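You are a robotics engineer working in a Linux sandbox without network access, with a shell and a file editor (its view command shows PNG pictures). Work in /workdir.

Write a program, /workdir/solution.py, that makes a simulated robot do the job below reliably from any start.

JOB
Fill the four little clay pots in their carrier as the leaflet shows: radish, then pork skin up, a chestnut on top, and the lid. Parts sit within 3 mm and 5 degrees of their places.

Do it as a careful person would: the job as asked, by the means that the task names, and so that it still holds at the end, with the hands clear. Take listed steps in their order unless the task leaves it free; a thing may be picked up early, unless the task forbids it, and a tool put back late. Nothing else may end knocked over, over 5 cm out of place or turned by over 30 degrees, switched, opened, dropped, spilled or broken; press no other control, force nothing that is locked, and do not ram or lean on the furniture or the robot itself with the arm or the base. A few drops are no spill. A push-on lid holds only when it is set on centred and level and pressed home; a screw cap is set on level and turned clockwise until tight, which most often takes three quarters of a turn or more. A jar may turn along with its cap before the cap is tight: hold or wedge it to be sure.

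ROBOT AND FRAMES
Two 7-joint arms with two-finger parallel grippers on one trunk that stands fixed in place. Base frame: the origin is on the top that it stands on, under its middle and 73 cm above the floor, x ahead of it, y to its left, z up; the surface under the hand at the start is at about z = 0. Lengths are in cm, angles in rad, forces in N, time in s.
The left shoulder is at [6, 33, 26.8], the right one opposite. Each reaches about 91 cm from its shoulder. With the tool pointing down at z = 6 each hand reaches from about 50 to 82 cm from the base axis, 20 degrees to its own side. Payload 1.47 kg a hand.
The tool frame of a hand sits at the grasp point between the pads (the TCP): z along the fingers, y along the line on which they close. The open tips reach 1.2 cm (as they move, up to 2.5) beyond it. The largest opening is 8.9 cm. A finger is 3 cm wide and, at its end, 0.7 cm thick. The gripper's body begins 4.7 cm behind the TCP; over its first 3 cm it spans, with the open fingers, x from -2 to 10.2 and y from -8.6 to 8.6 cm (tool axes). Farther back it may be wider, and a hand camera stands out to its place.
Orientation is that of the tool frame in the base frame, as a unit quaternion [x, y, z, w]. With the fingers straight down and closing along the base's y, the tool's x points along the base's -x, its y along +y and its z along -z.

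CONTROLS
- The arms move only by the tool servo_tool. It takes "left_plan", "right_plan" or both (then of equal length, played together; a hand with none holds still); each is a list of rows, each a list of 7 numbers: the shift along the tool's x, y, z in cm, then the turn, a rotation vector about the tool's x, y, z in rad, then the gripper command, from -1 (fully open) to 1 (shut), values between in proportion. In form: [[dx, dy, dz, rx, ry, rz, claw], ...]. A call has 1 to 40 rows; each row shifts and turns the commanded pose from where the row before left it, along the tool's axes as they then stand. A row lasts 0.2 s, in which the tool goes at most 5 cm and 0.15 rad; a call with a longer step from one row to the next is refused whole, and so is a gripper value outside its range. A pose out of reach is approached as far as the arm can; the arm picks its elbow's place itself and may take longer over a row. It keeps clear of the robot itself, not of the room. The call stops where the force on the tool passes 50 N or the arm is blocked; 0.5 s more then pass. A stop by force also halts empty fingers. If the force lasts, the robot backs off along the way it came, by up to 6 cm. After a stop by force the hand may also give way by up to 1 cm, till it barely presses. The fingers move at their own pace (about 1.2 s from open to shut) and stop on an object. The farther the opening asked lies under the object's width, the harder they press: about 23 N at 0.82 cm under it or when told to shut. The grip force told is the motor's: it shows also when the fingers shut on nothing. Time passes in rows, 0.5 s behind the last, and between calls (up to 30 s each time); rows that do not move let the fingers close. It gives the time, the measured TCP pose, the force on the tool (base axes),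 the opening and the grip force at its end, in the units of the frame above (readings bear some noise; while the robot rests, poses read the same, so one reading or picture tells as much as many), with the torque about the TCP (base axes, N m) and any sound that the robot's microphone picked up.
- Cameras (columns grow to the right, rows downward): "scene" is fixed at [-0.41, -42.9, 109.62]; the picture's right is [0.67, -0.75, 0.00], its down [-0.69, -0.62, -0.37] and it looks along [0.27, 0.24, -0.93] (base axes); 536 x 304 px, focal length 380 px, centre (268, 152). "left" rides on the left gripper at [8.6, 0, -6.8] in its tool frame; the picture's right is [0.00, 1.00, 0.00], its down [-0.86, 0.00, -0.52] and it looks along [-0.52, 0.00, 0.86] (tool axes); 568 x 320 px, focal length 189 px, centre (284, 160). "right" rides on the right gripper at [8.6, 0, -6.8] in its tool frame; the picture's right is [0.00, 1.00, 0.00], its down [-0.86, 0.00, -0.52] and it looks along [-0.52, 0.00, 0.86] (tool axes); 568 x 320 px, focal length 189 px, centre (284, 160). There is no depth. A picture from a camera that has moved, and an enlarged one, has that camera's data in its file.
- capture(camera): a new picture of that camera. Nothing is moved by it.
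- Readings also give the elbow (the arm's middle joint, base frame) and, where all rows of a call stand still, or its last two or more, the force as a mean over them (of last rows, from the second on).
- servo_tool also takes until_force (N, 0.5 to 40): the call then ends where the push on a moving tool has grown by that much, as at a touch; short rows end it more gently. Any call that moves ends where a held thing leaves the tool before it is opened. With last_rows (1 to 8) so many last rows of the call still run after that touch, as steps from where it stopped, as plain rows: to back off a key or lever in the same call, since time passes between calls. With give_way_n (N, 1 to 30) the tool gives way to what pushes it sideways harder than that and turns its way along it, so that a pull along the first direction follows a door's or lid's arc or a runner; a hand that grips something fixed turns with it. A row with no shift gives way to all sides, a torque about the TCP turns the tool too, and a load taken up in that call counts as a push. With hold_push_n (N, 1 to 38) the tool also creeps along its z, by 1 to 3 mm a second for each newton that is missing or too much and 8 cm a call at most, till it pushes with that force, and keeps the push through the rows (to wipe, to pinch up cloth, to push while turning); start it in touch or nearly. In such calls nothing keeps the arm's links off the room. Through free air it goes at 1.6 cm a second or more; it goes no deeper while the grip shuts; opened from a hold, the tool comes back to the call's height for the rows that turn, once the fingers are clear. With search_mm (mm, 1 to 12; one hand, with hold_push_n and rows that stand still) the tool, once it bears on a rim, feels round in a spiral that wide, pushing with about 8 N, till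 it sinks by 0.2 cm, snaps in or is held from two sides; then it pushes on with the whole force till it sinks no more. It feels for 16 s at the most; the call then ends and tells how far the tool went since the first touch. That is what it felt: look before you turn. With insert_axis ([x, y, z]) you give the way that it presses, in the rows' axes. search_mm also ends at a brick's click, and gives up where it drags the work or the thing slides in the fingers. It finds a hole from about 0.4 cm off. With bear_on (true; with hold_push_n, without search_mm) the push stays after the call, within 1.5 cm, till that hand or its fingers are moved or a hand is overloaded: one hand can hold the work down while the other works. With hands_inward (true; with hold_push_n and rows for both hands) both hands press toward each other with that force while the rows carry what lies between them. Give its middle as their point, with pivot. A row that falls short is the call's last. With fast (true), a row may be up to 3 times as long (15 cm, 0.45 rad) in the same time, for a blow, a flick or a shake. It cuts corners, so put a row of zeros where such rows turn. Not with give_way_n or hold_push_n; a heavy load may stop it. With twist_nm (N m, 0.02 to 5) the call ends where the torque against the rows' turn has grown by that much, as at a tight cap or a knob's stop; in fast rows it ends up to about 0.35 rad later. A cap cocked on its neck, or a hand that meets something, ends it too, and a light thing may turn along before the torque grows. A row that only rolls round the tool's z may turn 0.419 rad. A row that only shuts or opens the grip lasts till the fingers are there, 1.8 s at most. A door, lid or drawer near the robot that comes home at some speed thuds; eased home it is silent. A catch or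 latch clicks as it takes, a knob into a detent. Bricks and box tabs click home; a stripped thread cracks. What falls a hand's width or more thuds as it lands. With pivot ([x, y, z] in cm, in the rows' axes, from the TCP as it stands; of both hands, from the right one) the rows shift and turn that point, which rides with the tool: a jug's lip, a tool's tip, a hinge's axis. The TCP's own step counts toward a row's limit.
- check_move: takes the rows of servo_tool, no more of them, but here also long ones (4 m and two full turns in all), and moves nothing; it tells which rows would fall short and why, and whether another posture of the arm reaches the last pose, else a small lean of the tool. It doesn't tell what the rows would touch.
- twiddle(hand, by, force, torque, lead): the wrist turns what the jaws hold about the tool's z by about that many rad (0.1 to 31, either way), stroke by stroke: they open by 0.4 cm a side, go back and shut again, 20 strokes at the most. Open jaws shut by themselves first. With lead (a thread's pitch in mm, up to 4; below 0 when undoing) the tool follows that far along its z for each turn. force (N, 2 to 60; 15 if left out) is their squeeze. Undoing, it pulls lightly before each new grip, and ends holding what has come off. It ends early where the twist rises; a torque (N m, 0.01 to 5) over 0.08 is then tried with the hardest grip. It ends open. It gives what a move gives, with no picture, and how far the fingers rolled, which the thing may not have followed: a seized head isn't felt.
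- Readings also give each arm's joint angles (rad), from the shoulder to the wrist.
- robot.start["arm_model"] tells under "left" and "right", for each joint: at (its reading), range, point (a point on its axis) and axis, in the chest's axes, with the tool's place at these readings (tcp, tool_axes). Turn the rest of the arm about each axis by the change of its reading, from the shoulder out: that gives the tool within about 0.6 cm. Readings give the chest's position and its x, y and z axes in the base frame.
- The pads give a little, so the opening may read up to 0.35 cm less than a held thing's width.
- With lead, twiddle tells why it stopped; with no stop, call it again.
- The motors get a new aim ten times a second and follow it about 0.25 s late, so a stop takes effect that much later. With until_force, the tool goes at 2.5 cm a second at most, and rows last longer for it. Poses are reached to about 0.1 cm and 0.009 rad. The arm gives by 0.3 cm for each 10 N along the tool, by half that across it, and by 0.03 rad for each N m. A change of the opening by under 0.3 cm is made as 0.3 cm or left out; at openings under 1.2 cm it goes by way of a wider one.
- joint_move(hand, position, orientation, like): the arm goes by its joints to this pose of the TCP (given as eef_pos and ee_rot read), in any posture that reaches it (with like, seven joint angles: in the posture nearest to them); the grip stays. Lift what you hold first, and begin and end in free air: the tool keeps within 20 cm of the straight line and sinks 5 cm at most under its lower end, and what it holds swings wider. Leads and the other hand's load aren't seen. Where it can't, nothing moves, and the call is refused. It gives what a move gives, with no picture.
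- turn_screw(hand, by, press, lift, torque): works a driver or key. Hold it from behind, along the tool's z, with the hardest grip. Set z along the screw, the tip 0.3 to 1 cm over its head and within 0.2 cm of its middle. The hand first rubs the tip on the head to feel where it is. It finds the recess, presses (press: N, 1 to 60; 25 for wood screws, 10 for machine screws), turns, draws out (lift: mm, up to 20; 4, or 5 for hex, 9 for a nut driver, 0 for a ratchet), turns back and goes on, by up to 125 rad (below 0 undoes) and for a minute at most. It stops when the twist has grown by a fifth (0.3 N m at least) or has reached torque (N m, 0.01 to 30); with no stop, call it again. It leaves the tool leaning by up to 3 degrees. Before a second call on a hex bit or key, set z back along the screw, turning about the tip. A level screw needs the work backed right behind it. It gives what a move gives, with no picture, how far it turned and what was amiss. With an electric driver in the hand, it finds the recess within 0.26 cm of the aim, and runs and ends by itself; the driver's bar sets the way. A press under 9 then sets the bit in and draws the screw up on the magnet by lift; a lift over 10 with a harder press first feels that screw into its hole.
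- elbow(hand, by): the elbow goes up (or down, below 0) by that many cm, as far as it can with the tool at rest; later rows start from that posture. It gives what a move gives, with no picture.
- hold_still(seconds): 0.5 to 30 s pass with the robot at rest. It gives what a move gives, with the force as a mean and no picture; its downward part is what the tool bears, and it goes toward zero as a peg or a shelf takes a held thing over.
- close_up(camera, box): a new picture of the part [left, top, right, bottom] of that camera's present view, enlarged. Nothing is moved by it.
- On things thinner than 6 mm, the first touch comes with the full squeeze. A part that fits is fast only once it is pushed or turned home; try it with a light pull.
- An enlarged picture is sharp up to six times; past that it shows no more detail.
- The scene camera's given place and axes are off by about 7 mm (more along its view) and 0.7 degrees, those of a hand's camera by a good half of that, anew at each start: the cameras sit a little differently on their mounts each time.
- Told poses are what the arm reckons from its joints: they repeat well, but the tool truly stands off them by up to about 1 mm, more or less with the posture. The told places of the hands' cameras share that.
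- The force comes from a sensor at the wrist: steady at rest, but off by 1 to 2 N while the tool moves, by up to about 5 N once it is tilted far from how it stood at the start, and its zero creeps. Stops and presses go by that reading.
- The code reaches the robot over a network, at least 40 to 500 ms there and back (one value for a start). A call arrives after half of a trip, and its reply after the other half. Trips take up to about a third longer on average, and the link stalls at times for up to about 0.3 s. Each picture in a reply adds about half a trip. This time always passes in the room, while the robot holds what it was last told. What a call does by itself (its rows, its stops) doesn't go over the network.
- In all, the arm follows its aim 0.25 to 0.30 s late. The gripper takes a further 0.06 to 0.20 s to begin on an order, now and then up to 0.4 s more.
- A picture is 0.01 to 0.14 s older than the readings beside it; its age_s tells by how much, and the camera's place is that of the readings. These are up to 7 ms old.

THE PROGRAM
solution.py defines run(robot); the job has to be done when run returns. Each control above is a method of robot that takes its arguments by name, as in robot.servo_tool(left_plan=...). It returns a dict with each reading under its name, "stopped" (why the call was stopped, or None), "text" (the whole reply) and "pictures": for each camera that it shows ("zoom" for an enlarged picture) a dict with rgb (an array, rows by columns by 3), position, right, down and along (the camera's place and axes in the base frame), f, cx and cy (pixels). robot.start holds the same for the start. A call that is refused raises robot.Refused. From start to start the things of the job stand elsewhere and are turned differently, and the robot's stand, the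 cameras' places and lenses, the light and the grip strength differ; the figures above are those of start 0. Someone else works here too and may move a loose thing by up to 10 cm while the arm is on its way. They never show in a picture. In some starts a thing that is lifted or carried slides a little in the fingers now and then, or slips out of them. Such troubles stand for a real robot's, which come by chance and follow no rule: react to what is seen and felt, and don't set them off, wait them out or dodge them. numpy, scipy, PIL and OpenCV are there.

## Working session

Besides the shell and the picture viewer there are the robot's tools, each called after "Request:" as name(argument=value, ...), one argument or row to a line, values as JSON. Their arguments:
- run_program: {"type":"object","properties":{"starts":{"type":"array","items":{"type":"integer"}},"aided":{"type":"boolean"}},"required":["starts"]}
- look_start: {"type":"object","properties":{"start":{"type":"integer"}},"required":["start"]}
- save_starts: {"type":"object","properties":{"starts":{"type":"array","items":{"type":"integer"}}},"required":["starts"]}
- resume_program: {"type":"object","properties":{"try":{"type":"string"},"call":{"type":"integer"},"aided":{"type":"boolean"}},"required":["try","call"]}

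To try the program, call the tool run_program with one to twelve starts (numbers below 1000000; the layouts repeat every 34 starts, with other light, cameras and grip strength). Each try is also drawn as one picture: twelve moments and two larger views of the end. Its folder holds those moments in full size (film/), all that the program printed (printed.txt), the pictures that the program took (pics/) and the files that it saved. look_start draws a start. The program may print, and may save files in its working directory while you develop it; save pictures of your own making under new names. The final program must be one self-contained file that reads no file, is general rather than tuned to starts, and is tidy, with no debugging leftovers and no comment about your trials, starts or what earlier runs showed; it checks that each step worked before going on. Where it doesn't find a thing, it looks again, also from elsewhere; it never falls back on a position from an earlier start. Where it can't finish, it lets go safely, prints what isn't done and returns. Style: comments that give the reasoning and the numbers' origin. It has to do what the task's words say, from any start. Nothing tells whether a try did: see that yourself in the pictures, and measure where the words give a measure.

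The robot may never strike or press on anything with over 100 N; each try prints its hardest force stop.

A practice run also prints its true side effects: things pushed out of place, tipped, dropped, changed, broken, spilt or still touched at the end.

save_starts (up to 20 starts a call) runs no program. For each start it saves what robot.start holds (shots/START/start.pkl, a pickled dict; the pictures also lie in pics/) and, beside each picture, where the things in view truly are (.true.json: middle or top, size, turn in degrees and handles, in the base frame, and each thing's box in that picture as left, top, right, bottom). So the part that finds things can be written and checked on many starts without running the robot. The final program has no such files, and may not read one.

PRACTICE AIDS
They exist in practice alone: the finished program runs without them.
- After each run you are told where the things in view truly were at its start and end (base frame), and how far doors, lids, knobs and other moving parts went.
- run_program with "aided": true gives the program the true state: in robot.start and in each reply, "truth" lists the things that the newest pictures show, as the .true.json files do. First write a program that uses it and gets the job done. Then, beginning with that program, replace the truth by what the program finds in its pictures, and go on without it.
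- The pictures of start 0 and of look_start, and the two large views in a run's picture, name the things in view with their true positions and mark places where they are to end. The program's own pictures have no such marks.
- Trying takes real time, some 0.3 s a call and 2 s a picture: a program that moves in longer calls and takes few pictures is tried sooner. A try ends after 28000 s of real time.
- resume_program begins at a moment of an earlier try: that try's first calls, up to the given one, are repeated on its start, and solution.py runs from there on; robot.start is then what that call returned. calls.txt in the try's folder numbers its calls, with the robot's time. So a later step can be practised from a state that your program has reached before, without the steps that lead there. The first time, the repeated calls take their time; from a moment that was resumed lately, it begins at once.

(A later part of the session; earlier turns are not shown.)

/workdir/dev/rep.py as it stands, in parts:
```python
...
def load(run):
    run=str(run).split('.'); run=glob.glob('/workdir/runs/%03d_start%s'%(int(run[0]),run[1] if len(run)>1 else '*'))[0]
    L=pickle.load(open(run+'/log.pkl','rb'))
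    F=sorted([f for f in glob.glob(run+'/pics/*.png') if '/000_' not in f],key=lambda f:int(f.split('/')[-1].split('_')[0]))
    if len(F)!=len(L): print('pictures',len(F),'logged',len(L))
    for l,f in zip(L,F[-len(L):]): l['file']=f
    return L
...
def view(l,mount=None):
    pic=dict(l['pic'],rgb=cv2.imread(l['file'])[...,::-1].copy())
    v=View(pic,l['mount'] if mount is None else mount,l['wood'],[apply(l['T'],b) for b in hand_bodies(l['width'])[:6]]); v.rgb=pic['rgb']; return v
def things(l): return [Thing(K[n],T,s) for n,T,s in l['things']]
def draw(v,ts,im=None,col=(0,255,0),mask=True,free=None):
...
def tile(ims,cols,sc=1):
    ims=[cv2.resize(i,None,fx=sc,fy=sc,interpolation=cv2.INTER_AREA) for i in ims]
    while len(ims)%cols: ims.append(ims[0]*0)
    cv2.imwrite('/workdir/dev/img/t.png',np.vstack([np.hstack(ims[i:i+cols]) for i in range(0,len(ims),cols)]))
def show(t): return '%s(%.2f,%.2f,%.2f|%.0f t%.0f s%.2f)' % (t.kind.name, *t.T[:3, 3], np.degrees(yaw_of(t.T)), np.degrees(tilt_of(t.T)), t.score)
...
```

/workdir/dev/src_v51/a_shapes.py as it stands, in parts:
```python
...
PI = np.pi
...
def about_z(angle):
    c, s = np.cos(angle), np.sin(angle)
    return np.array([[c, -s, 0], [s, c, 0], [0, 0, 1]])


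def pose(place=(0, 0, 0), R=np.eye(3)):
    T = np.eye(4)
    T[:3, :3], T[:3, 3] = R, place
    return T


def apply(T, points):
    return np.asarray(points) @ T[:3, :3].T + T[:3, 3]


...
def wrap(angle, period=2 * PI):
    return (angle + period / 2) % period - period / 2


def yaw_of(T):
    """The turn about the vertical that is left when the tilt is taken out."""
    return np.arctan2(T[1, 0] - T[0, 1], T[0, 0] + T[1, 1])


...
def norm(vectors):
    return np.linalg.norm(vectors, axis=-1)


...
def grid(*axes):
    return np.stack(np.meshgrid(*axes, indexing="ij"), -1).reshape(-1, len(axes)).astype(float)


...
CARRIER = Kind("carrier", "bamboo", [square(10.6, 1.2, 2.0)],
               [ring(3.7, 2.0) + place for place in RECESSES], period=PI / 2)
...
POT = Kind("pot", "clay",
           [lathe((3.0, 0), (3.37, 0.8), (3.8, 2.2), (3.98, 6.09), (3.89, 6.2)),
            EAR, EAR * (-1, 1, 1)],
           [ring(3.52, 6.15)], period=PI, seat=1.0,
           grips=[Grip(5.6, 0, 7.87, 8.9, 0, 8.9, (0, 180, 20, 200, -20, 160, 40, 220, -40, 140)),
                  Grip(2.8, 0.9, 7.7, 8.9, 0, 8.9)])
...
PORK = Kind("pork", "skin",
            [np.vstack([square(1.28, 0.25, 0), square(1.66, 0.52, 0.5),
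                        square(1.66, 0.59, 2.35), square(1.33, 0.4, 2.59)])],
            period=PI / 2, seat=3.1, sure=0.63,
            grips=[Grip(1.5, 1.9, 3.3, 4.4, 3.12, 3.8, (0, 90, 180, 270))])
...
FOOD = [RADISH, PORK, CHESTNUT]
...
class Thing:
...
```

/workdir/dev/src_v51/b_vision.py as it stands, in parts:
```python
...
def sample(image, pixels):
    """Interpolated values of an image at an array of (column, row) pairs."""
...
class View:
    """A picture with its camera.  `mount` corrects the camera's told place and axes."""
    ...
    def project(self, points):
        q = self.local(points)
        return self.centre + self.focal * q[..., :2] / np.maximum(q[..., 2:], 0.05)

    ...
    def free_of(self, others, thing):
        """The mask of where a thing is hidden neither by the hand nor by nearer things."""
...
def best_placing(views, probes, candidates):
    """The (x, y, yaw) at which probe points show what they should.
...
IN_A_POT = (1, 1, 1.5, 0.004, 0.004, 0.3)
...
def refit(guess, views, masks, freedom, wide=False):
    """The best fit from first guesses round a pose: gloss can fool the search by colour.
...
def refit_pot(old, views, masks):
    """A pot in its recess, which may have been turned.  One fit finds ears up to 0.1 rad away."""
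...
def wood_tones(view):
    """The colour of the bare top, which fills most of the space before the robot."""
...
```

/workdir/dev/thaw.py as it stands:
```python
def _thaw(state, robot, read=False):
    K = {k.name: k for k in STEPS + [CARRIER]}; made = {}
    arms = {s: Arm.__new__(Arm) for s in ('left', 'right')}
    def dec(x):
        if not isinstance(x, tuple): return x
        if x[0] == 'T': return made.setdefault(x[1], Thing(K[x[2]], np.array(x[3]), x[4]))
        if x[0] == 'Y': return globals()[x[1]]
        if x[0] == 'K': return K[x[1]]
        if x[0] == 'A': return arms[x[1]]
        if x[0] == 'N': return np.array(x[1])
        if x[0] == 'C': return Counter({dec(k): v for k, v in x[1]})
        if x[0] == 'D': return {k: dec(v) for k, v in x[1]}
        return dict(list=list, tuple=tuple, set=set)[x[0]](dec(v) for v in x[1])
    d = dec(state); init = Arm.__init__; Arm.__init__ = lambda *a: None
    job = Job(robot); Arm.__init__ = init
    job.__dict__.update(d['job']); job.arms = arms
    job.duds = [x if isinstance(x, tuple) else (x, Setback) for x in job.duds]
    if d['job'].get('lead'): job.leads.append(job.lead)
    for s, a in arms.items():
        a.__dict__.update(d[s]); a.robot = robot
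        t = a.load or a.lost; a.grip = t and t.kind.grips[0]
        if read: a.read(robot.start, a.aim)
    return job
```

View /workdir/dev/img/t.png

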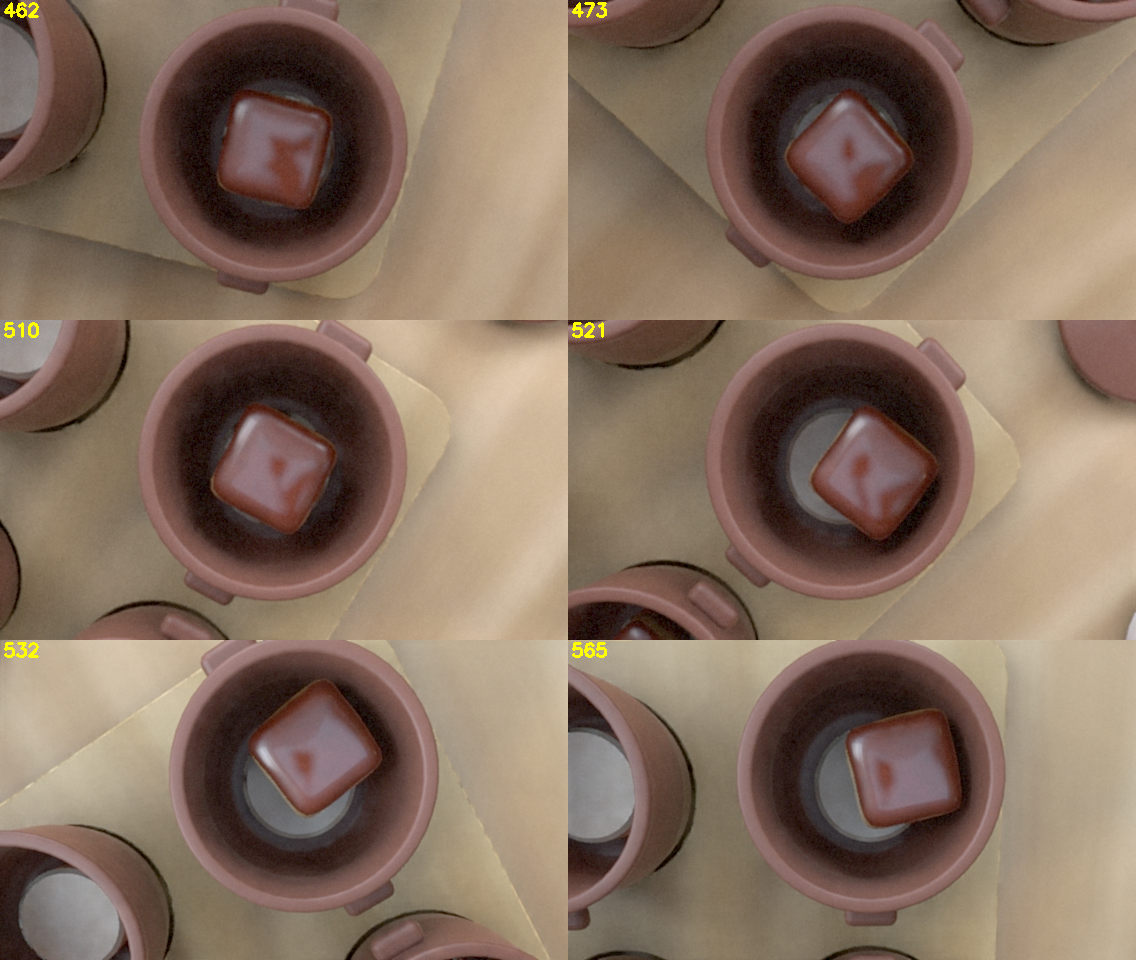

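```bash
cd /workdir/dev; cat > t24.py <<'E'
from rep import *
import json
def pic(run,n):
    f=glob.glob('/workdir/runs/%s/pics/%03d_*.png'%(run,n))[0]; d=json.load(open(f[:-3]+'json')); d['rgb']=cv2.imread(f)[...,::-1].copy(); return d
run='051_start65'
wr=wood_tones(View(pic(run,61),np.zeros(6),0)); wl=wood_tones(View(pic(run,12),np.zeros(6),0))
ims=[]
if __name__=='__main__':
  for n,xy in ((462,(25.2,-14.6)),(473,(25.2,-14.6)),(485,(25.2,-14.6)),(510,(25.3,-25)),(521,(25.3,-25)),(565,(25.3,-25)),(599,(35.8,-24.9)),(610,(35.8,-24.9))):
    p=pic(run,n); v=View(p,np.zeros(6),wr); v.rgb=p['rgb']
    pot=Thing(POT,pose((*xy,1),about_z(np.radians(91))))
    pot=refit_pot(pot,[v],[v.free])
    g=Thing(PORK,pose((*pot.T[:2,3],3.1),about_z(np.radians(-89))))
    m=[v.free_of([pot],g)]
    a=refit(g,[v],m,IN_A_POT); b=refit(g,[v],m,IN_A_POT,wide=True)
    print(n,show(pot),show(a),a.extent,show(b),b.extent)
    v.rgb=(255*(v.rgb/255.)**0.6).astype('u1')
    im=draw(v,[a],mask=False); im=draw(v,[b],im,(0,255,255)); ims.append(im[40:280,160:420])
  tile(ims,4,1.4)
E
python3 t24.py
```

```text
462 pot(25.36,-14.92,1.26|-104 t0 s0.71) pork(25.75,-14.94,3.36|-88 t0 s0.74) 54 pork(25.75,-14.94,3.36|-88 t0 s0.74) 54
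473 pot(25.48,-14.69,1.28|91 t0 s0.80) pork(25.08,-14.71,3.60|-91 t0 s0.80) 54 pork(25.08,-14.71,3.57|-1 t0 s0.79) 54
485 pot(25.46,-14.50,1.28|91 t0 s0.84) pork(25.41,-14.44,2.40|-90 t0 s0.77) 54 pork(25.41,-14.44,2.40|-90 t0 s0.77) 54
510 pot(25.60,-25.15,1.04|-102 t0 s0.59) pork(25.60,-25.06,2.67|-88 t0 s0.72) 54 pork(25.57,-25.19,3.38|-1 t0 s0.70) 54
521 pot(25.41,-24.99,0.86|-94 t0 s0.50) pork(24.75,-25.12,3.65|-85 t0 s0.70) 54 pork(24.82,-25.78,3.58|-82 t0 s0.81) 54
565 pot(25.26,-24.98,0.98|90 t0 s0.43) pork(24.93,-25.30,2.59|-101 t0 s0.58) 54 pork(26.27,-24.52,3.10|-77 t0 s0.71) 54
599 pot(35.80,-24.90,1.00|91 t0 s0.00) pork(35.80,-24.90,3.10|-89 t0 s0.00) 0 pork(35.80,-24.90,3.10|-89 t0 s0.00) 0
610 pot(36.01,-24.88,1.00|119 t0 s0.43) pork(36.01,-24.88,3.10|-89 t0 s0.00) 0 pork(36.01,-24.88,3.10|-89 t0 s0.00) 0
```

View /workdir/dev/img/t.png

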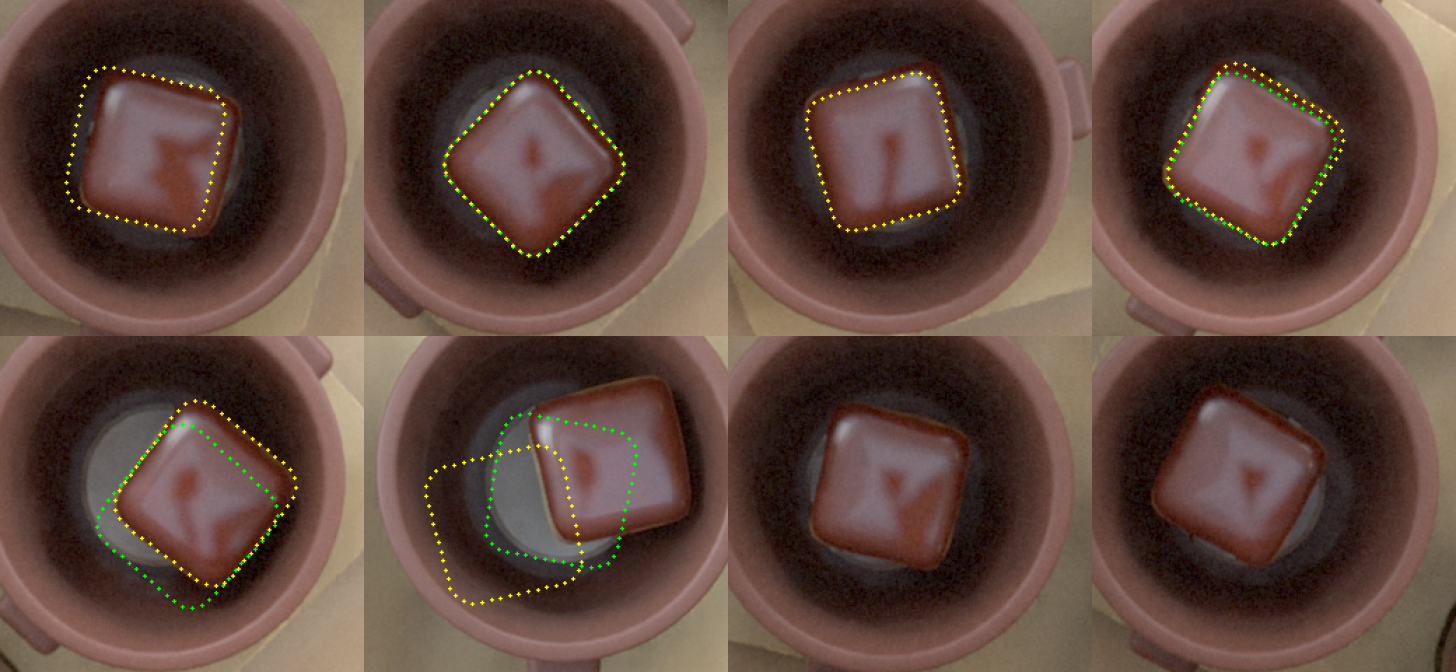

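```bash
cd /workdir/dev; ls ../runs | sed 's/_start.*//' | uniq -c | tr '\n' ' '; cat debug.py | head -80; df -h /workdir | tail -1
```

```text
      1 002       1 004       1 005       1 006       1 007       1 008       1 009       1 010       1 011       1 012       1 013       1 014       1 015       1 016       1 017       1 018       2 019       1 020       1 021      12 022       1 023       1 024       1 025       1 026       1 027       1 028       1 029      10 030      10 031       1 032       1 033       1 034       4 035       3 036       3 037       3 038       8 039       8 040       1 041       1 042       4 043       1 044       2 045       1 046       1 047       8 048       4 049      10 050      12 051 

# ================= dev only
import pickle as _pk, time as _time
_LOG = []; _REAL = {}; _TRUTH = {}
_snap = Arm.snap
class _Spy:
    def __init__(s, r): s._r = r; s.start = r.start; s.Refused = r.Refused; s.n = 0; s.last = None; s.time = 0
    def __getattr__(s, name):
        f = getattr(s._r, name)
        def call(**kw):
            s.n += 1; t0 = _time.time(); r = f(**kw); _REAL[name] = _REAL.get(name, 0) + _time.time() - t0; s.last = r; s.time = r.get('time_s', s.time)
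            if name == 'check_move' and 'every row is in reach' not in r['text']: print('   CHECK', s.n, r['text'][:260].replace('\n', ' '))
            if name == 'servo_tool' and r['stopped']: print('   STOP', s.n, r['stopped'][:150], r['left_force'], r['right_force'])
            if name == 'servo_tool' and ('ound' in r['text']): print('   SOUND', s.n, [l for l in r['text'].split('\n') if 'ound' in l])
            return r
        return call
def _snap2(self, point=None, radius=None):
    v = _snap(self, point, radius); r = self.robot.last
    pic = list(r['pictures'].values())[0]
    v.n = self.robot.n; print('   pic', v.n, 'elbow', np.round(self.elbow)) if self.elbow[2] < 42 else 0; v.truth = r.get('truth')
    _LOG.append(dict(n=v.n, side=self.side, pic={k: pic[k] for k in pic if k != 'rgb'}, T=self.T, width=self.width, mount=self.mount, wood=self.wood,
                     point=point, truth=v.truth, things=[(t.kind.name, t.T.copy(), t.score) for t in _JOB[0].things()],
                     load=self.load and (self.load.kind.name, self.load.T), leaflet=_JOB[0].leaflet, stacks=[len(s) for s in _JOB[0].stacks]))
    return v
Arm.snap = _snap2
_JOB = []
_init = Job.__init__
def _init2(self, robot):
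    _init(self, robot); _JOB[:] = [self]
Job.__init__ = _init2
def show(t): return '%s(%.2f,%.2f,%.2f|%.0f t%.0f s%.2f)' % (t.kind.name, *t.T[:3, 3], np.degrees(yaw_of(t.T)), np.degrees(tilt_of(t.T)), t.score)
_run = run
def run(robot):
    t0 = _time.time()
    import sys, io
    out = sys.stdout; buf = open('log.txt', 'w'); sys.stdout = buf
    try: _run(_Spy(robot))
    except Exception:
        import traceback; traceback.print_exc(file=buf)
    finally:
        buf.write('real %s cpu %.0f\n' % ({k: round(v) for k, v in _REAL.items()}, _time.process_time()))
        sys.stdout = out; buf.close(); _pk.dump(_LOG, open('log.pkl', 'wb'))
        L = open('log.txt').read().strip().split('\n')
        print(L[-2][:150], '| real %.0f s' % (_time.time() - t0))
def _freeze(job):
    ids = {}
    def enc(x):
        if isinstance(x, Thing): return ('T', ids.setdefault(id(x), len(ids)), x.kind.name, x.T.tolist(), float(x.score))
        if isinstance(x, Kind): return ('K', x.name)
        if isinstance(x, Grip): return None
        if isinstance(x, type): return ('Y', x.__name__)
        if isinstance(x, Arm): return ('A', x.side)
        if isinstance(x, np.ndarray): return ('N', x.tolist())
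        if isinstance(x, np.generic): return x.item()
        if isinstance(x, Counter): return ('C', [(enc(k), v) for k, v in x.items()])
        if isinstance(x, dict): return ('D', [(k, enc(v)) for k, v in x.items() if k not in ('robot', 'arms', 'setbacks')])
        if isinstance(x, (list, tuple, set)): return (type(x).__name__, [enc(v) for v in x])
        return x
    return enc(dict(job=job.__dict__, left=job.arms['left'].__dict__, right=job.arms['right'].__dict__))
_STATES = {}
_step = Job.step
def _step2(self):
    _STATES[self.robot.n] = _freeze(self); _pk.dump(_STATES, open('states.pkl', 'wb'))
    return _step(self)
Job.step = _step2
/dev/vda        252G  6.7G   75G   9% /
```

```bash
cd /workdir/dev; cat > mkset.py <<'E'
from rep import *
import os,json
S=[]
for d in sorted(glob.glob('/workdir/runs/0*')):
    r,st=os.path.basename(d).split('_start'); r=int(r)
    if r<30 or not os.path.exists(d+'/log.pkl'): continue
    try: L=load('%d.%s'%(r,st))
    except Exception as e: print(d,e); continue
    for i,l in enumerate(L):
        if l['load'] or l['point'] is None or 'file' not in l: continue
        ts=things(l); P=np.array(l['point'])
        if abs(P[2]-6.1)>0.35: continue
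        near=[t for t in ts if t.kind is not CARRIER and norm(t.T[:2,3]-P[:2])<2]
        if not near: continue
        top=max(near,key=lambda t:t.T[2,3])
        if top.kind not in FOOD: continue
        pot=[t for t in near if t.kind is POT]
        if not pot: continue
        car=[t for t in ts if t.kind is CARRIER][0]
        nx=[t for t in things(L[min(i+1,len(L)-1)]) if t.kind is top.kind and norm(t.T[:2,3]-P[:2])<2.5 and abs(t.T[2,3]-top.kind.seat)<.3]
        S.append(dict(tag='%d.%s.%d'%(r,st,l['n']),l={k:l[k] for k in ('pic','file','mount','wood','T','width')},kind=top.kind.name,T=top.T,pot=pot[0].T,car=car.T,after=nx[0].T if nx else None))
pickle.dump(S,open('inpot.pkl','wb'))
from collections import Counter
print(Counter(s['kind'] for s in S))
E
python3 mkset.py 2>&1 | tail -8
```

```text
pictures 3 logged 2
pictures 1 logged 0
pictures 1 logged 0
pictures 6 logged 5
pictures 13 logged 6
pictures 121 logged 120
Counter({'radish': 588, 'pork': 329, 'chestnut': 270})
```

```bash
cd /workdir/dev; cat > t25.py <<'E'
from rep import *
S=[s for s in pickle.load(open('inpot.pkl','rb')) if s['kind']=='pork']
seen=set(); ims=[]
from t24 import pic
def row(rgb,u,tag):
    c=lambda a: cv2.resize(a[u[1]-80:u[1]+80,u[0]-80:u[0]+80],(130,130),interpolation=cv2.INTER_AREA)
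    g=lambda a:(np.dstack([np.clip(a,0,1)]*3)*255).astype('u1')
    r=cv2.GaussianBlur(np.sqrt(rgb.astype('f4')),(0,0),1.2)
    im=np.hstack([c(rgb[...,::-1]),c(g((r[...,0]-r[...,1])/5)),c(g((2*r[...,0]-r[...,1]-2)/12))]).copy(); cv2.putText(im,tag,(2,10),0,0.4,(0,255,255),1); return im
for n in (462,510,565,610): ims.append(row(pic('051_start65',n)['rgb'],(284,150),str(n)))
for s in S[::5]:
    k=s['tag'].split('.')[1]
    if k in seen: continue
    seen.add(k); v=view(s['l']); u=v.project(apply(s['T'],(0,0,2.5))[None])[0].astype(int).clip(80,(480,238))
    ims.append(row(v.rgb,u,s['tag']))
tile(ims[:28],4)
E
python3 t25.py
```

```text
(no output)
```

View /workdir/dev/img/t.png

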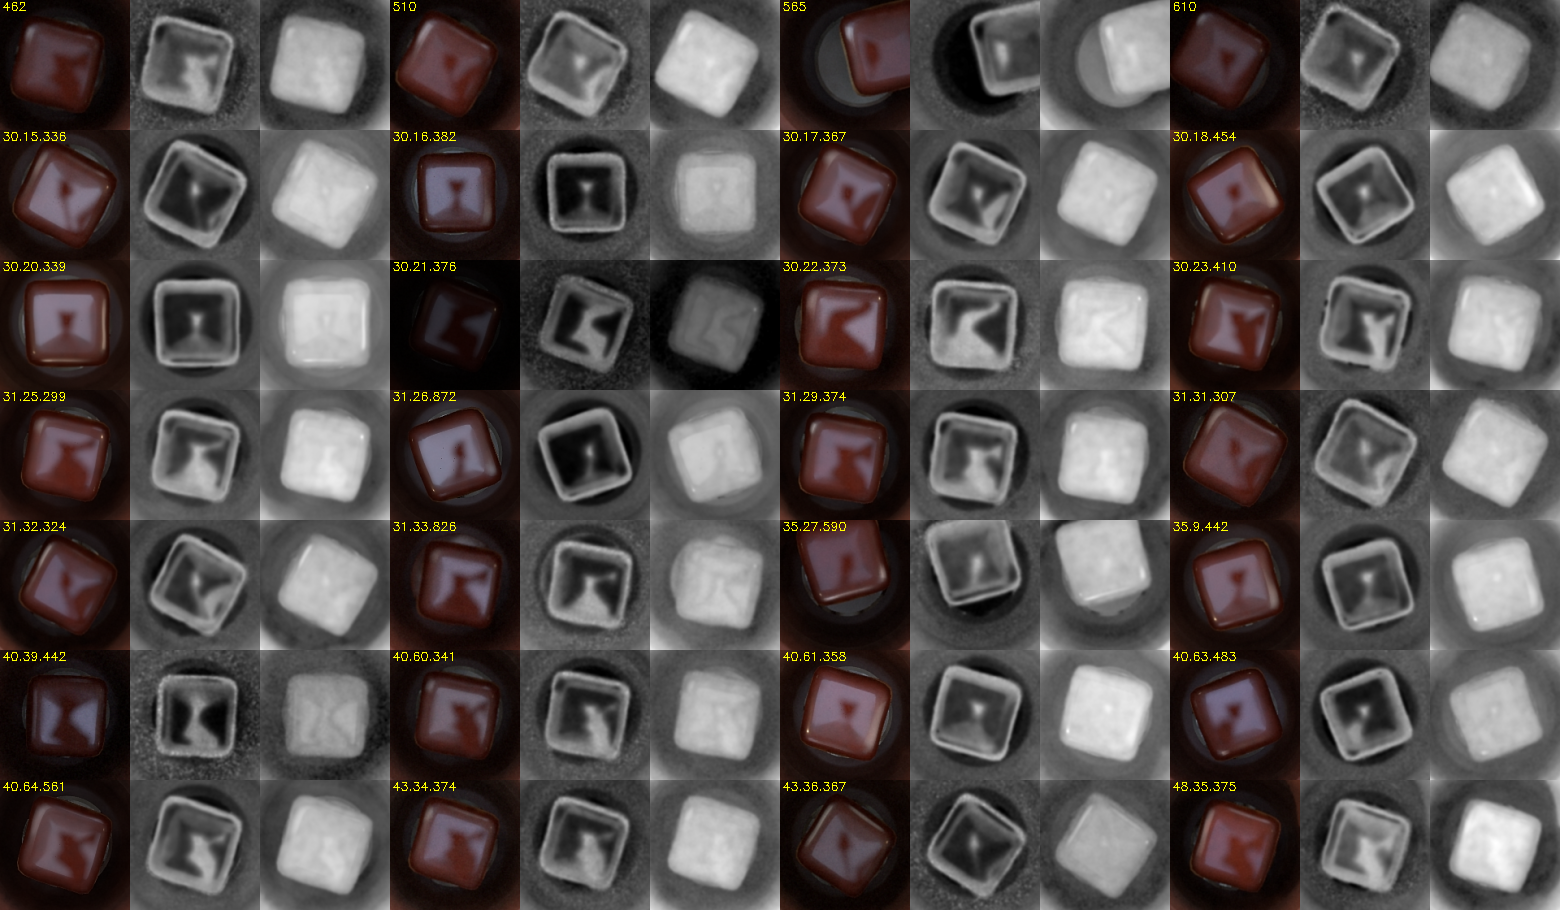

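```bash
cd /workdir/dev; cat > t26.py <<'E'
from rep import *
import time
S=[s for s in pickle.load(open('inpot.pkl','rb')) if s['kind']=='pork' and s['after'] is not None]
def edge(half):
    side=grid((half,),np.linspace(-1.1,1.1,12),(PORK.seat+2.3,))
    return np.vstack([side@about_z(k*PI/2).T for k in range(4)])
def meas(T,v,a=1.4,inn=1.55,out=1.8,wide=True):
    red=cv2.GaussianBlur(v.roots@np.float32([a,-1,0]),(0,0),1.2)
    probes=[(edge(inn),lambda v:red,1),(edge(out),lambda v:red,-1)]
    best=np.r_[T[:2,3],yaw_of(T)]; steps=np.linspace(-1,1,25 if wide else 11)
    for reach,swing in ((1.7,PI/4),(0.18,0.08))[not wide:]+((0.05,0.02),)*(not wide):
        best,val=best_placing([v],probes,best+grid(reach*steps,reach*steps,swing*steps))
    return best,val,red
if __name__=='__main__':
  prof={}
  for s in S[::6]:
    v=view(s['l']); b,val,_=meas(s['after'],v,wide=False); T=pose((*b[:2],0),about_z(b[2]))
    for a in (1,1.4,2):
        red=cv2.GaussianBlur(v.roots@np.float32([a,-1,0]),(0,0),1.2)
        prof.setdefault(a,[]).append([sample(red,v.project(apply(T,edge(h)))).mean() for h in np.arange(1.2,2.1,0.05)])
  print(np.round(np.arange(1.2,2.1,0.05),2))
  for a in prof: print(a,np.round(np.median(prof[a],0),1))
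E
python3 t26.py
```

```text
[1.2  1.25 1.3  1.35 1.4  1.45 1.5  1.55 1.6  1.65 1.7  1.75 1.8  1.85
 1.9  1.95 2.   2.05]
1 [1.9 2.  2.  2.1 2.2 2.5 2.7 2.9 2.8 2.3 1.4 0.9 0.7 0.7 0.8 0.8 0.9 1. ]
1.4 [5.6 5.6 5.6 5.6 5.6 5.6 5.6 5.6 5.5 4.8 4.  3.3 3.  2.9 2.9 2.9 2.9 2.9]
2 [11.  10.9 10.9 10.7 10.6 10.4 10.2  9.9  9.4  8.7  7.8  6.9  6.4  6.1
  5.9  5.8  5.7  5.7]
```

```bash
cd /workdir/dev; cat > t27.py <<'E'
from t26 import *
A=pickle.load(open('inpot.pkl','rb'))
def sc(b,v,red):
    T=pose((*b[:2],0),about_z(b[2]))
    i,o=[sample(red,v.project(apply(T,edge(h)))).reshape(4,12) for h in (1.55,1.82)]
    return np.min((i-o).mean(1))/i.mean(), (i-o).mean()/i.mean(), np.mean(i-o>0.15*i.mean())
out=[]; t0=time.time()
for k,sel in (('pork',1),('radish',8),('chestnut',6)):
  for s in [s for s in A if s['kind']==k][::sel]:
    v=view(s['l']); T0=pose(s['pot'][:3,3],s['car'][:3,:3]); b,val,red=meas(T0,v,1.4,1.6,1.76)
    ref=s['after'] if s['after'] is not None else T0*np.nan
    out.append((s['tag'],k,b,*(b[:2]-ref[:2,3]),np.degrees(wrap(b[2]-yaw_of(ref),PI/2)),*(b[:2]-T0[:2,3]),np.degrees(wrap(b[2]-yaw_of(T0),PI/2)),*sc(b,v,red)))
print((time.time()-t0)/len(out))
pickle.dump(out,open('t27.pkl','wb'))
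for k in ('pork','radish','chestnut'):
    M=np.array([o[3:] for o in out if o[1]==k]); print(k); print(np.round(np.nanpercentile(M,[0,2,16,50,84,98,100],axis=0),2))
for o in out:
    if o[1]=='pork' and (not np.hypot(o[3],o[4])<0.12 or abs(o[5])>2 or o[9]<0.15): print(o[0],np.round(o[3:],2))
E
python3 t27.py
```

```text
0.28149460894720896
pork
[[-3.500e-01 -4.700e-01 -2.640e+00 -2.000e-01 -1.210e+00 -4.500e+01
  -1.000e-02  1.700e-01  6.000e-01]
 [-9.000e-02 -2.800e-01 -1.480e+00 -1.600e-01 -3.200e-01 -1.218e+01
   1.500e-01  2.000e-01  6.800e-01]
 [-1.000e-02 -8.000e-02 -5.300e-01 -8.000e-02 -6.000e-02  0.000e+00
   3.600e-01  4.300e-01  1.000e+00]
 [-0.000e+00 -0.000e+00 -5.000e-02  0.000e+00  0.000e+00  7.600e-01
   4.500e-01  4.900e-01  1.000e+00]
 [ 2.000e-02  1.000e-02  4.300e-01  9.000e-02  8.000e-02  1.530e+00
   4.800e-01  5.200e-01  1.000e+00]
 [ 9.000e-02  8.000e-02  1.260e+00  1.900e-01  1.400e-01  3.744e+01
   5.100e-01  5.600e-01  1.000e+00]
 [ 7.200e-01  5.400e-01  1.640e+00  7.700e-01  6.300e-01  4.309e+01
   5.400e-01  6.000e-01  1.000e+00]]
radish
[[-1.300e-01 -1.200e-01 -4.498e+01 -2.200e-01 -5.800e-01 -4.500e+01
  -5.000e-02  2.000e-02  0.000e+00]
 [-1.000e-01 -1.200e-01 -4.468e+01 -1.500e-01 -2.500e-01 -4.409e+01
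   1.000e-02  2.000e-02  0.000e+00]
 [-4.000e-02 -8.000e-02 -3.491e+01 -6.000e-02 -1.300e-01 -3.292e+01
   1.400e-01  1.700e-01  6.500e-01]
 [ 2.000e-02 -4.000e-02  1.066e+01  3.000e-02 -3.000e-02  1.306e+01
   1.700e-01  2.100e-01  7.100e-01]
 [ 7.000e-02  3.000e-02  3.707e+01  1.100e-01  5.000e-02  3.683e+01
   2.000e-01  2.300e-01  7.700e-01]
 [ 1.100e-01  8.000e-02  4.244e+01  3.900e-01  3.100e-01  4.374e+01
   2.300e-01  2.700e-01  8.100e-01]
 [ 1.300e-01  1.500e-01  4.456e+01  1.600e+00  1.860e+00  4.493e+01
   2.300e-01  2.900e-01  8.300e-01]]
chestnut
[[-0.17 -0.61 -4.3  -0.14 -0.19 -1.15  0.11  0.33  0.79]
 [-0.17 -0.25 -3.88 -0.13 -0.09 -0.81  0.19  0.36  0.86]
 [-0.06 -0.07 -2.45 -0.03 -0.06  0.38  0.36  0.43  1.  ]
 [ 0.01  0.01 -0.06  0.03  0.02  0.76  0.41  0.45  1.  ]
 [ 0.08  0.09  2.32  0.07  0.1   1.15  0.45  0.49  1.  ]
 [ 0.16  0.23  4.2   0.15  0.14  1.57  0.5   0.53  1.  ]
 [ 0.24  0.26  5.12  0.24  0.16  1.91  0.5   0.56  1.  ]]
31.29.409 [ 0.72 -0.03  1.28  0.05  0.02  0.76  0.48  0.53  1.  ]
31.29.415 [-0.11  0.1   1.17  0.11 -0.03  1.53  0.42  0.47  1.  ]
35.27.541 [ 0.07 -0.1   0.75  0.    0.16  0.38  0.48  0.49  1.  ]
35.27.579 [ 0.07  0.52 -1.76 -0.06  0.03  0.76  0.49  0.51  1.  ]
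35.27.590 [ 0.    0.54 -2.64  0.16  0.58 -1.15  0.45  0.5   1.  ]
35.30.539 [-0.09 -0.1  -0.17 -0.02  0.07  0.76  0.45  0.48  1.  ]
43.36.417 [ 0.34 -0.01 -0.94 -0.13  0.13  0.38  0.35  0.51  1.  ]
43.36.428 [ 0.08 -0.1   0.53  0.3   0.02 -0.76  0.38  0.51  1.  ]
43.36.439 [ 0.08 -0.1  -0.04  0.11 -0.1   0.38  0.37  0.49  1.  ]
48.35.375 [ 0.07 -0.13  0.45  0.    0.07  0.76  0.47  0.56  1.  ]
48.41.424 [ 0.53 -0.09  0.08  0.1  -0.07  0.76  0.49  0.52  1.  ]
48.41.459 [ 0.06 -0.1   0.25  0.11 -0.08  1.15  0.45  0.51  1.  ]
48.41.484 [ 0.07 -0.1   0.62  0.11 -0.02  1.53  0.47  0.52  1.  ]
48.41.508 [ 0.08 -0.09  0.12  0.02 -0.08  0.76  0.48  0.51  1.  ]
48.44.445 [-0.35 -0.01 -0.56  0.06  0.    0.76  0.45  0.5   1.  ]
50.200.449 [       nan        nan        nan  8.000e-02 -2.000e-02 -3.681e+01
  1.500e-01  1.900e-01  6.700e-01]
50.200.525 [  nan   nan   nan  0.08 -0.03 17.99  0.15  0.2   0.67]
50.200.528 [   nan    nan    nan   0.19  -0.03 -26.56   0.16   0.2    0.67]
50.200.587 [   nan    nan    nan   0.1   -0.11 -10.56   0.13   0.2    0.6 ]
50.201.734 [       nan        nan        nan  2.000e-02 -1.000e-01 -3.635e+01
  1.500e-01  1.700e-01  6.500e-01]
50.201.737 [  nan   nan   nan  0.05 -0.13  9.72  0.17  0.22  0.71]
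50.201.795 [  nan   nan   nan  0.05 -0.11 20.28  0.18  0.21  0.67]
50.201.890 [     nan      nan      nan  3.0e-02 -8.0e-02 -4.5e+01  1.6e-01  1.8e-01
  6.7e-01]
50.202.654 [       nan        nan        nan  5.000e-02 -3.000e-02  3.413e+01
  2.000e-01  2.300e-01  7.700e-01]
50.202.712 [       nan        nan        nan -3.000e-02  0.000e+00  4.201e+01
  2.200e-01  2.600e-01  8.100e-01]
50.202.773 [  nan   nan   nan -0.06 -0.1  41.32  0.19  0.23  0.79]
50.202.895 [ 0.1  -0.09 -0.45  0.1   0.05  0.76  0.52  0.54  1.  ]
50.202.898 [ 0.09 -0.08 -0.6   0.11  0.08  0.76  0.5   0.54  1.  ]
50.202.962 [       nan        nan        nan  8.000e-02 -2.000e-02  3.299e+01
  2.000e-01  2.200e-01  7.300e-01]
50.203.404 [       nan        nan        nan -6.000e-02 -3.000e-02  4.201e+01
  1.600e-01  2.100e-01  7.300e-01]
50.204.464 [  nan   nan   nan  0.77  0.63 -7.5   0.01  0.4   0.69]
50.205.539 [  nan   nan   nan -0.05 -0.13 35.66  0.21  0.3   0.79]
50.205.542 [       nan        nan        nan  1.600e-01 -4.000e-02  4.309e+01
  1.900e-01  2.500e-01  7.700e-01]
50.205.600 [  nan   nan   nan  0.03 -0.06 -6.74  0.21  0.29  0.85]
50.205.750 [   nan    nan    nan   0.17  -0.02 -14.24   0.18   0.27   0.79]
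50.205.831 [       nan        nan        nan -2.000e-02 -7.000e-02  3.674e+01
  1.800e-01  2.700e-01  7.900e-01]
50.205.875 [ 0.06 -0.11  1.64 -0.03  0.04  1.15  0.44  0.52  1.  ]
50.205.899 [-0.08 -0.1  -0.2  -0.08 -0.04  1.15  0.47  0.55  0.98]
50.205.923 [ 0.09  0.45 -0.81 -0.1   0.    0.38  0.47  0.53  1.  ]
50.205.945 [ 0.07 -0.11  0.4   0.07 -0.04 -0.38  0.46  0.55  1.  ]
50.205.952 [-0.12 -0.04 -2.27 -0.08 -0.04  0.38  0.38  0.5   1.  ]
50.205.1023 [ 0.03 -0.14  1.26 -0.1   0.    0.76  0.51  0.57  1.  ]
50.205.1026 [-0.09 -0.09  0.75 -0.1  -0.06  1.46  0.2   0.45  0.83]
50.205.1150 [ 0.07 -0.2   1.64 -0.03 -0.03  1.15  0.48  0.55  1.  ]
50.205.1153 [-0.04 -0.13  0.43 -0.03 -0.11  1.15  0.23  0.46  0.83]
50.205.1289 [ 0.05 -0.2   1.26 -0.02 -0.04  0.76  0.51  0.56  1.  ]
50.205.1292 [-0.05 -0.26 -1.09 -0.05 -0.27 -0.38  0.21  0.46  0.85]
50.205.1353 [ 0.06 -0.19  1.26 -0.06  0.03  0.76  0.5   0.57  1.  ]
50.205.1356 [-0.04 -0.28 -1.48 -0.08 -0.19 -0.76  0.2   0.47  0.85]
50.205.1359 [ 0.07 -0.13  0.1  -0.08  0.03  0.76  0.5   0.57  1.  ]
50.205.1381 [ 0.06 -0.13 -0.17  0.16 -0.08 -0.76  0.45  0.55  1.  ]
50.205.1396 [ 0.06 -0.13 -0.17  0.14 -0.1  -0.76  0.44  0.55  1.  ]
50.205.1399 [-0.03 -0.29 -1.48 -0.08 -0.2  -0.76  0.19  0.48  0.83]
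50.205.1450 [ 0.05 -0.15 -0.17  0.14 -0.13 -0.76  0.42  0.56  1.  ]
50.205.1453 [-0.07 -0.36 -1.48 -0.13 -0.28 -0.76  0.21  0.5   0.88]
50.205.1492 [ 0.05 -0.12 -0.55  0.16 -0.08 -1.15  0.44  0.56  1.  ]
50.205.1495 [-0.1  -0.47 -1.09 -0.16 -0.41 -0.38  0.21  0.49  0.88]
50.205.1556 [ 0.07 -0.13 -0.55  0.17 -0.11 -1.15  0.42  0.54  1.  ]
50.205.1559 [-0.1  -0.44 -1.48 -0.16 -0.37 -0.76  0.21  0.49  0.88]
50.205.1836 [ 0.04 -0.14 -0.17  0.13 -0.11 -0.76  0.44  0.56  1.  ]
50.205.1839 [-0.08 -0.47 -0.71 -0.13 -0.41  0.    0.22  0.49  0.88]
50.205.2028 [ 0.06 -0.15 -0.17  0.17 -0.11 -0.76  0.42  0.54  1.  ]
50.205.2031 [-0.11 -0.46 -1.09 -0.17 -0.38 -0.38  0.21  0.51  0.88]
50.206.992 [-0.09 -0.12 -0.34 -0.14 -0.17 -0.38  0.46  0.48  1.  ]
50.207.684 [       nan        nan        nan -2.000e-02  5.000e-02  3.566e+01
  1.900e-01  2.200e-01  7.300e-01]
50.207.743 [  nan   nan   nan  0.    0.03 -9.41  0.2   0.22  0.69]
50.207.803 [       nan        nan        nan  2.000e-02  2.000e-02 -2.212e+01
  1.800e-01  2.000e-01  7.500e-01]
50.208.497 [       nan        nan        nan -2.000e-02 -3.000e-02 -2.135e+01
  2.200e-01  2.600e-01  8.100e-01]
50.208.500 [       nan        nan        nan -2.000e-02  2.000e-02  4.125e+01
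  2.100e-01  2.500e-01  8.100e-01]
50.208.503 [      nan       nan       nan 3.000e-02 4.000e-02 3.833e+01 2.300e-01
 2.600e-01 8.100e-01]
50.208.561 [       nan        nan        nan -2.000e-02  0.000e+00  3.038e+01
  2.200e-01  2.500e-01  8.100e-01]
50.208.564 [      nan       nan       nan 2.000e-02 8.000e-02 3.903e+01 2.100e-01
 2.600e-01 7.900e-01]
50.208.623 [ nan  nan  nan 0.02 0.03 7.5  0.24 0.26 0.79]
50.208.745 [  nan   nan   nan -0.02 -0.02 -1.53  0.18  0.23  0.75]
50.208.777 [  nan   nan   nan -0.02 -0.04 10.1   0.18  0.22  0.73]
50.208.995 [ 0.    0.01 -0.19  0.21  0.13  1.15  0.13  0.42  0.85]
50.208.1007 [ 0.01 -0.01 -0.02  0.1   0.06  0.    0.02  0.4   0.79]
50.209.500 [  nan   nan   nan -0.05 -0.02 10.87  0.22  0.26  0.81]
50.209.617 [ 0.12 -0.04 -0.41  0.21  0.    1.15  0.5   0.56  1.  ]
50.209.654 [  nan   nan   nan -0.03 -0.03 12.01  0.2   0.26  0.77]
50.209.697 [ 0.09 -0.14  0.43  0.07 -0.08  0.76  0.44  0.51  1.  ]
50.209.795 [ 0.1  -0.09  0.7   0.    0.08  1.15 -0.01  0.37  0.77]
50.209.806 [-0.08 -0.11 -0.99 -0.11 -0.03  0.    0.16  0.42  0.85]
```

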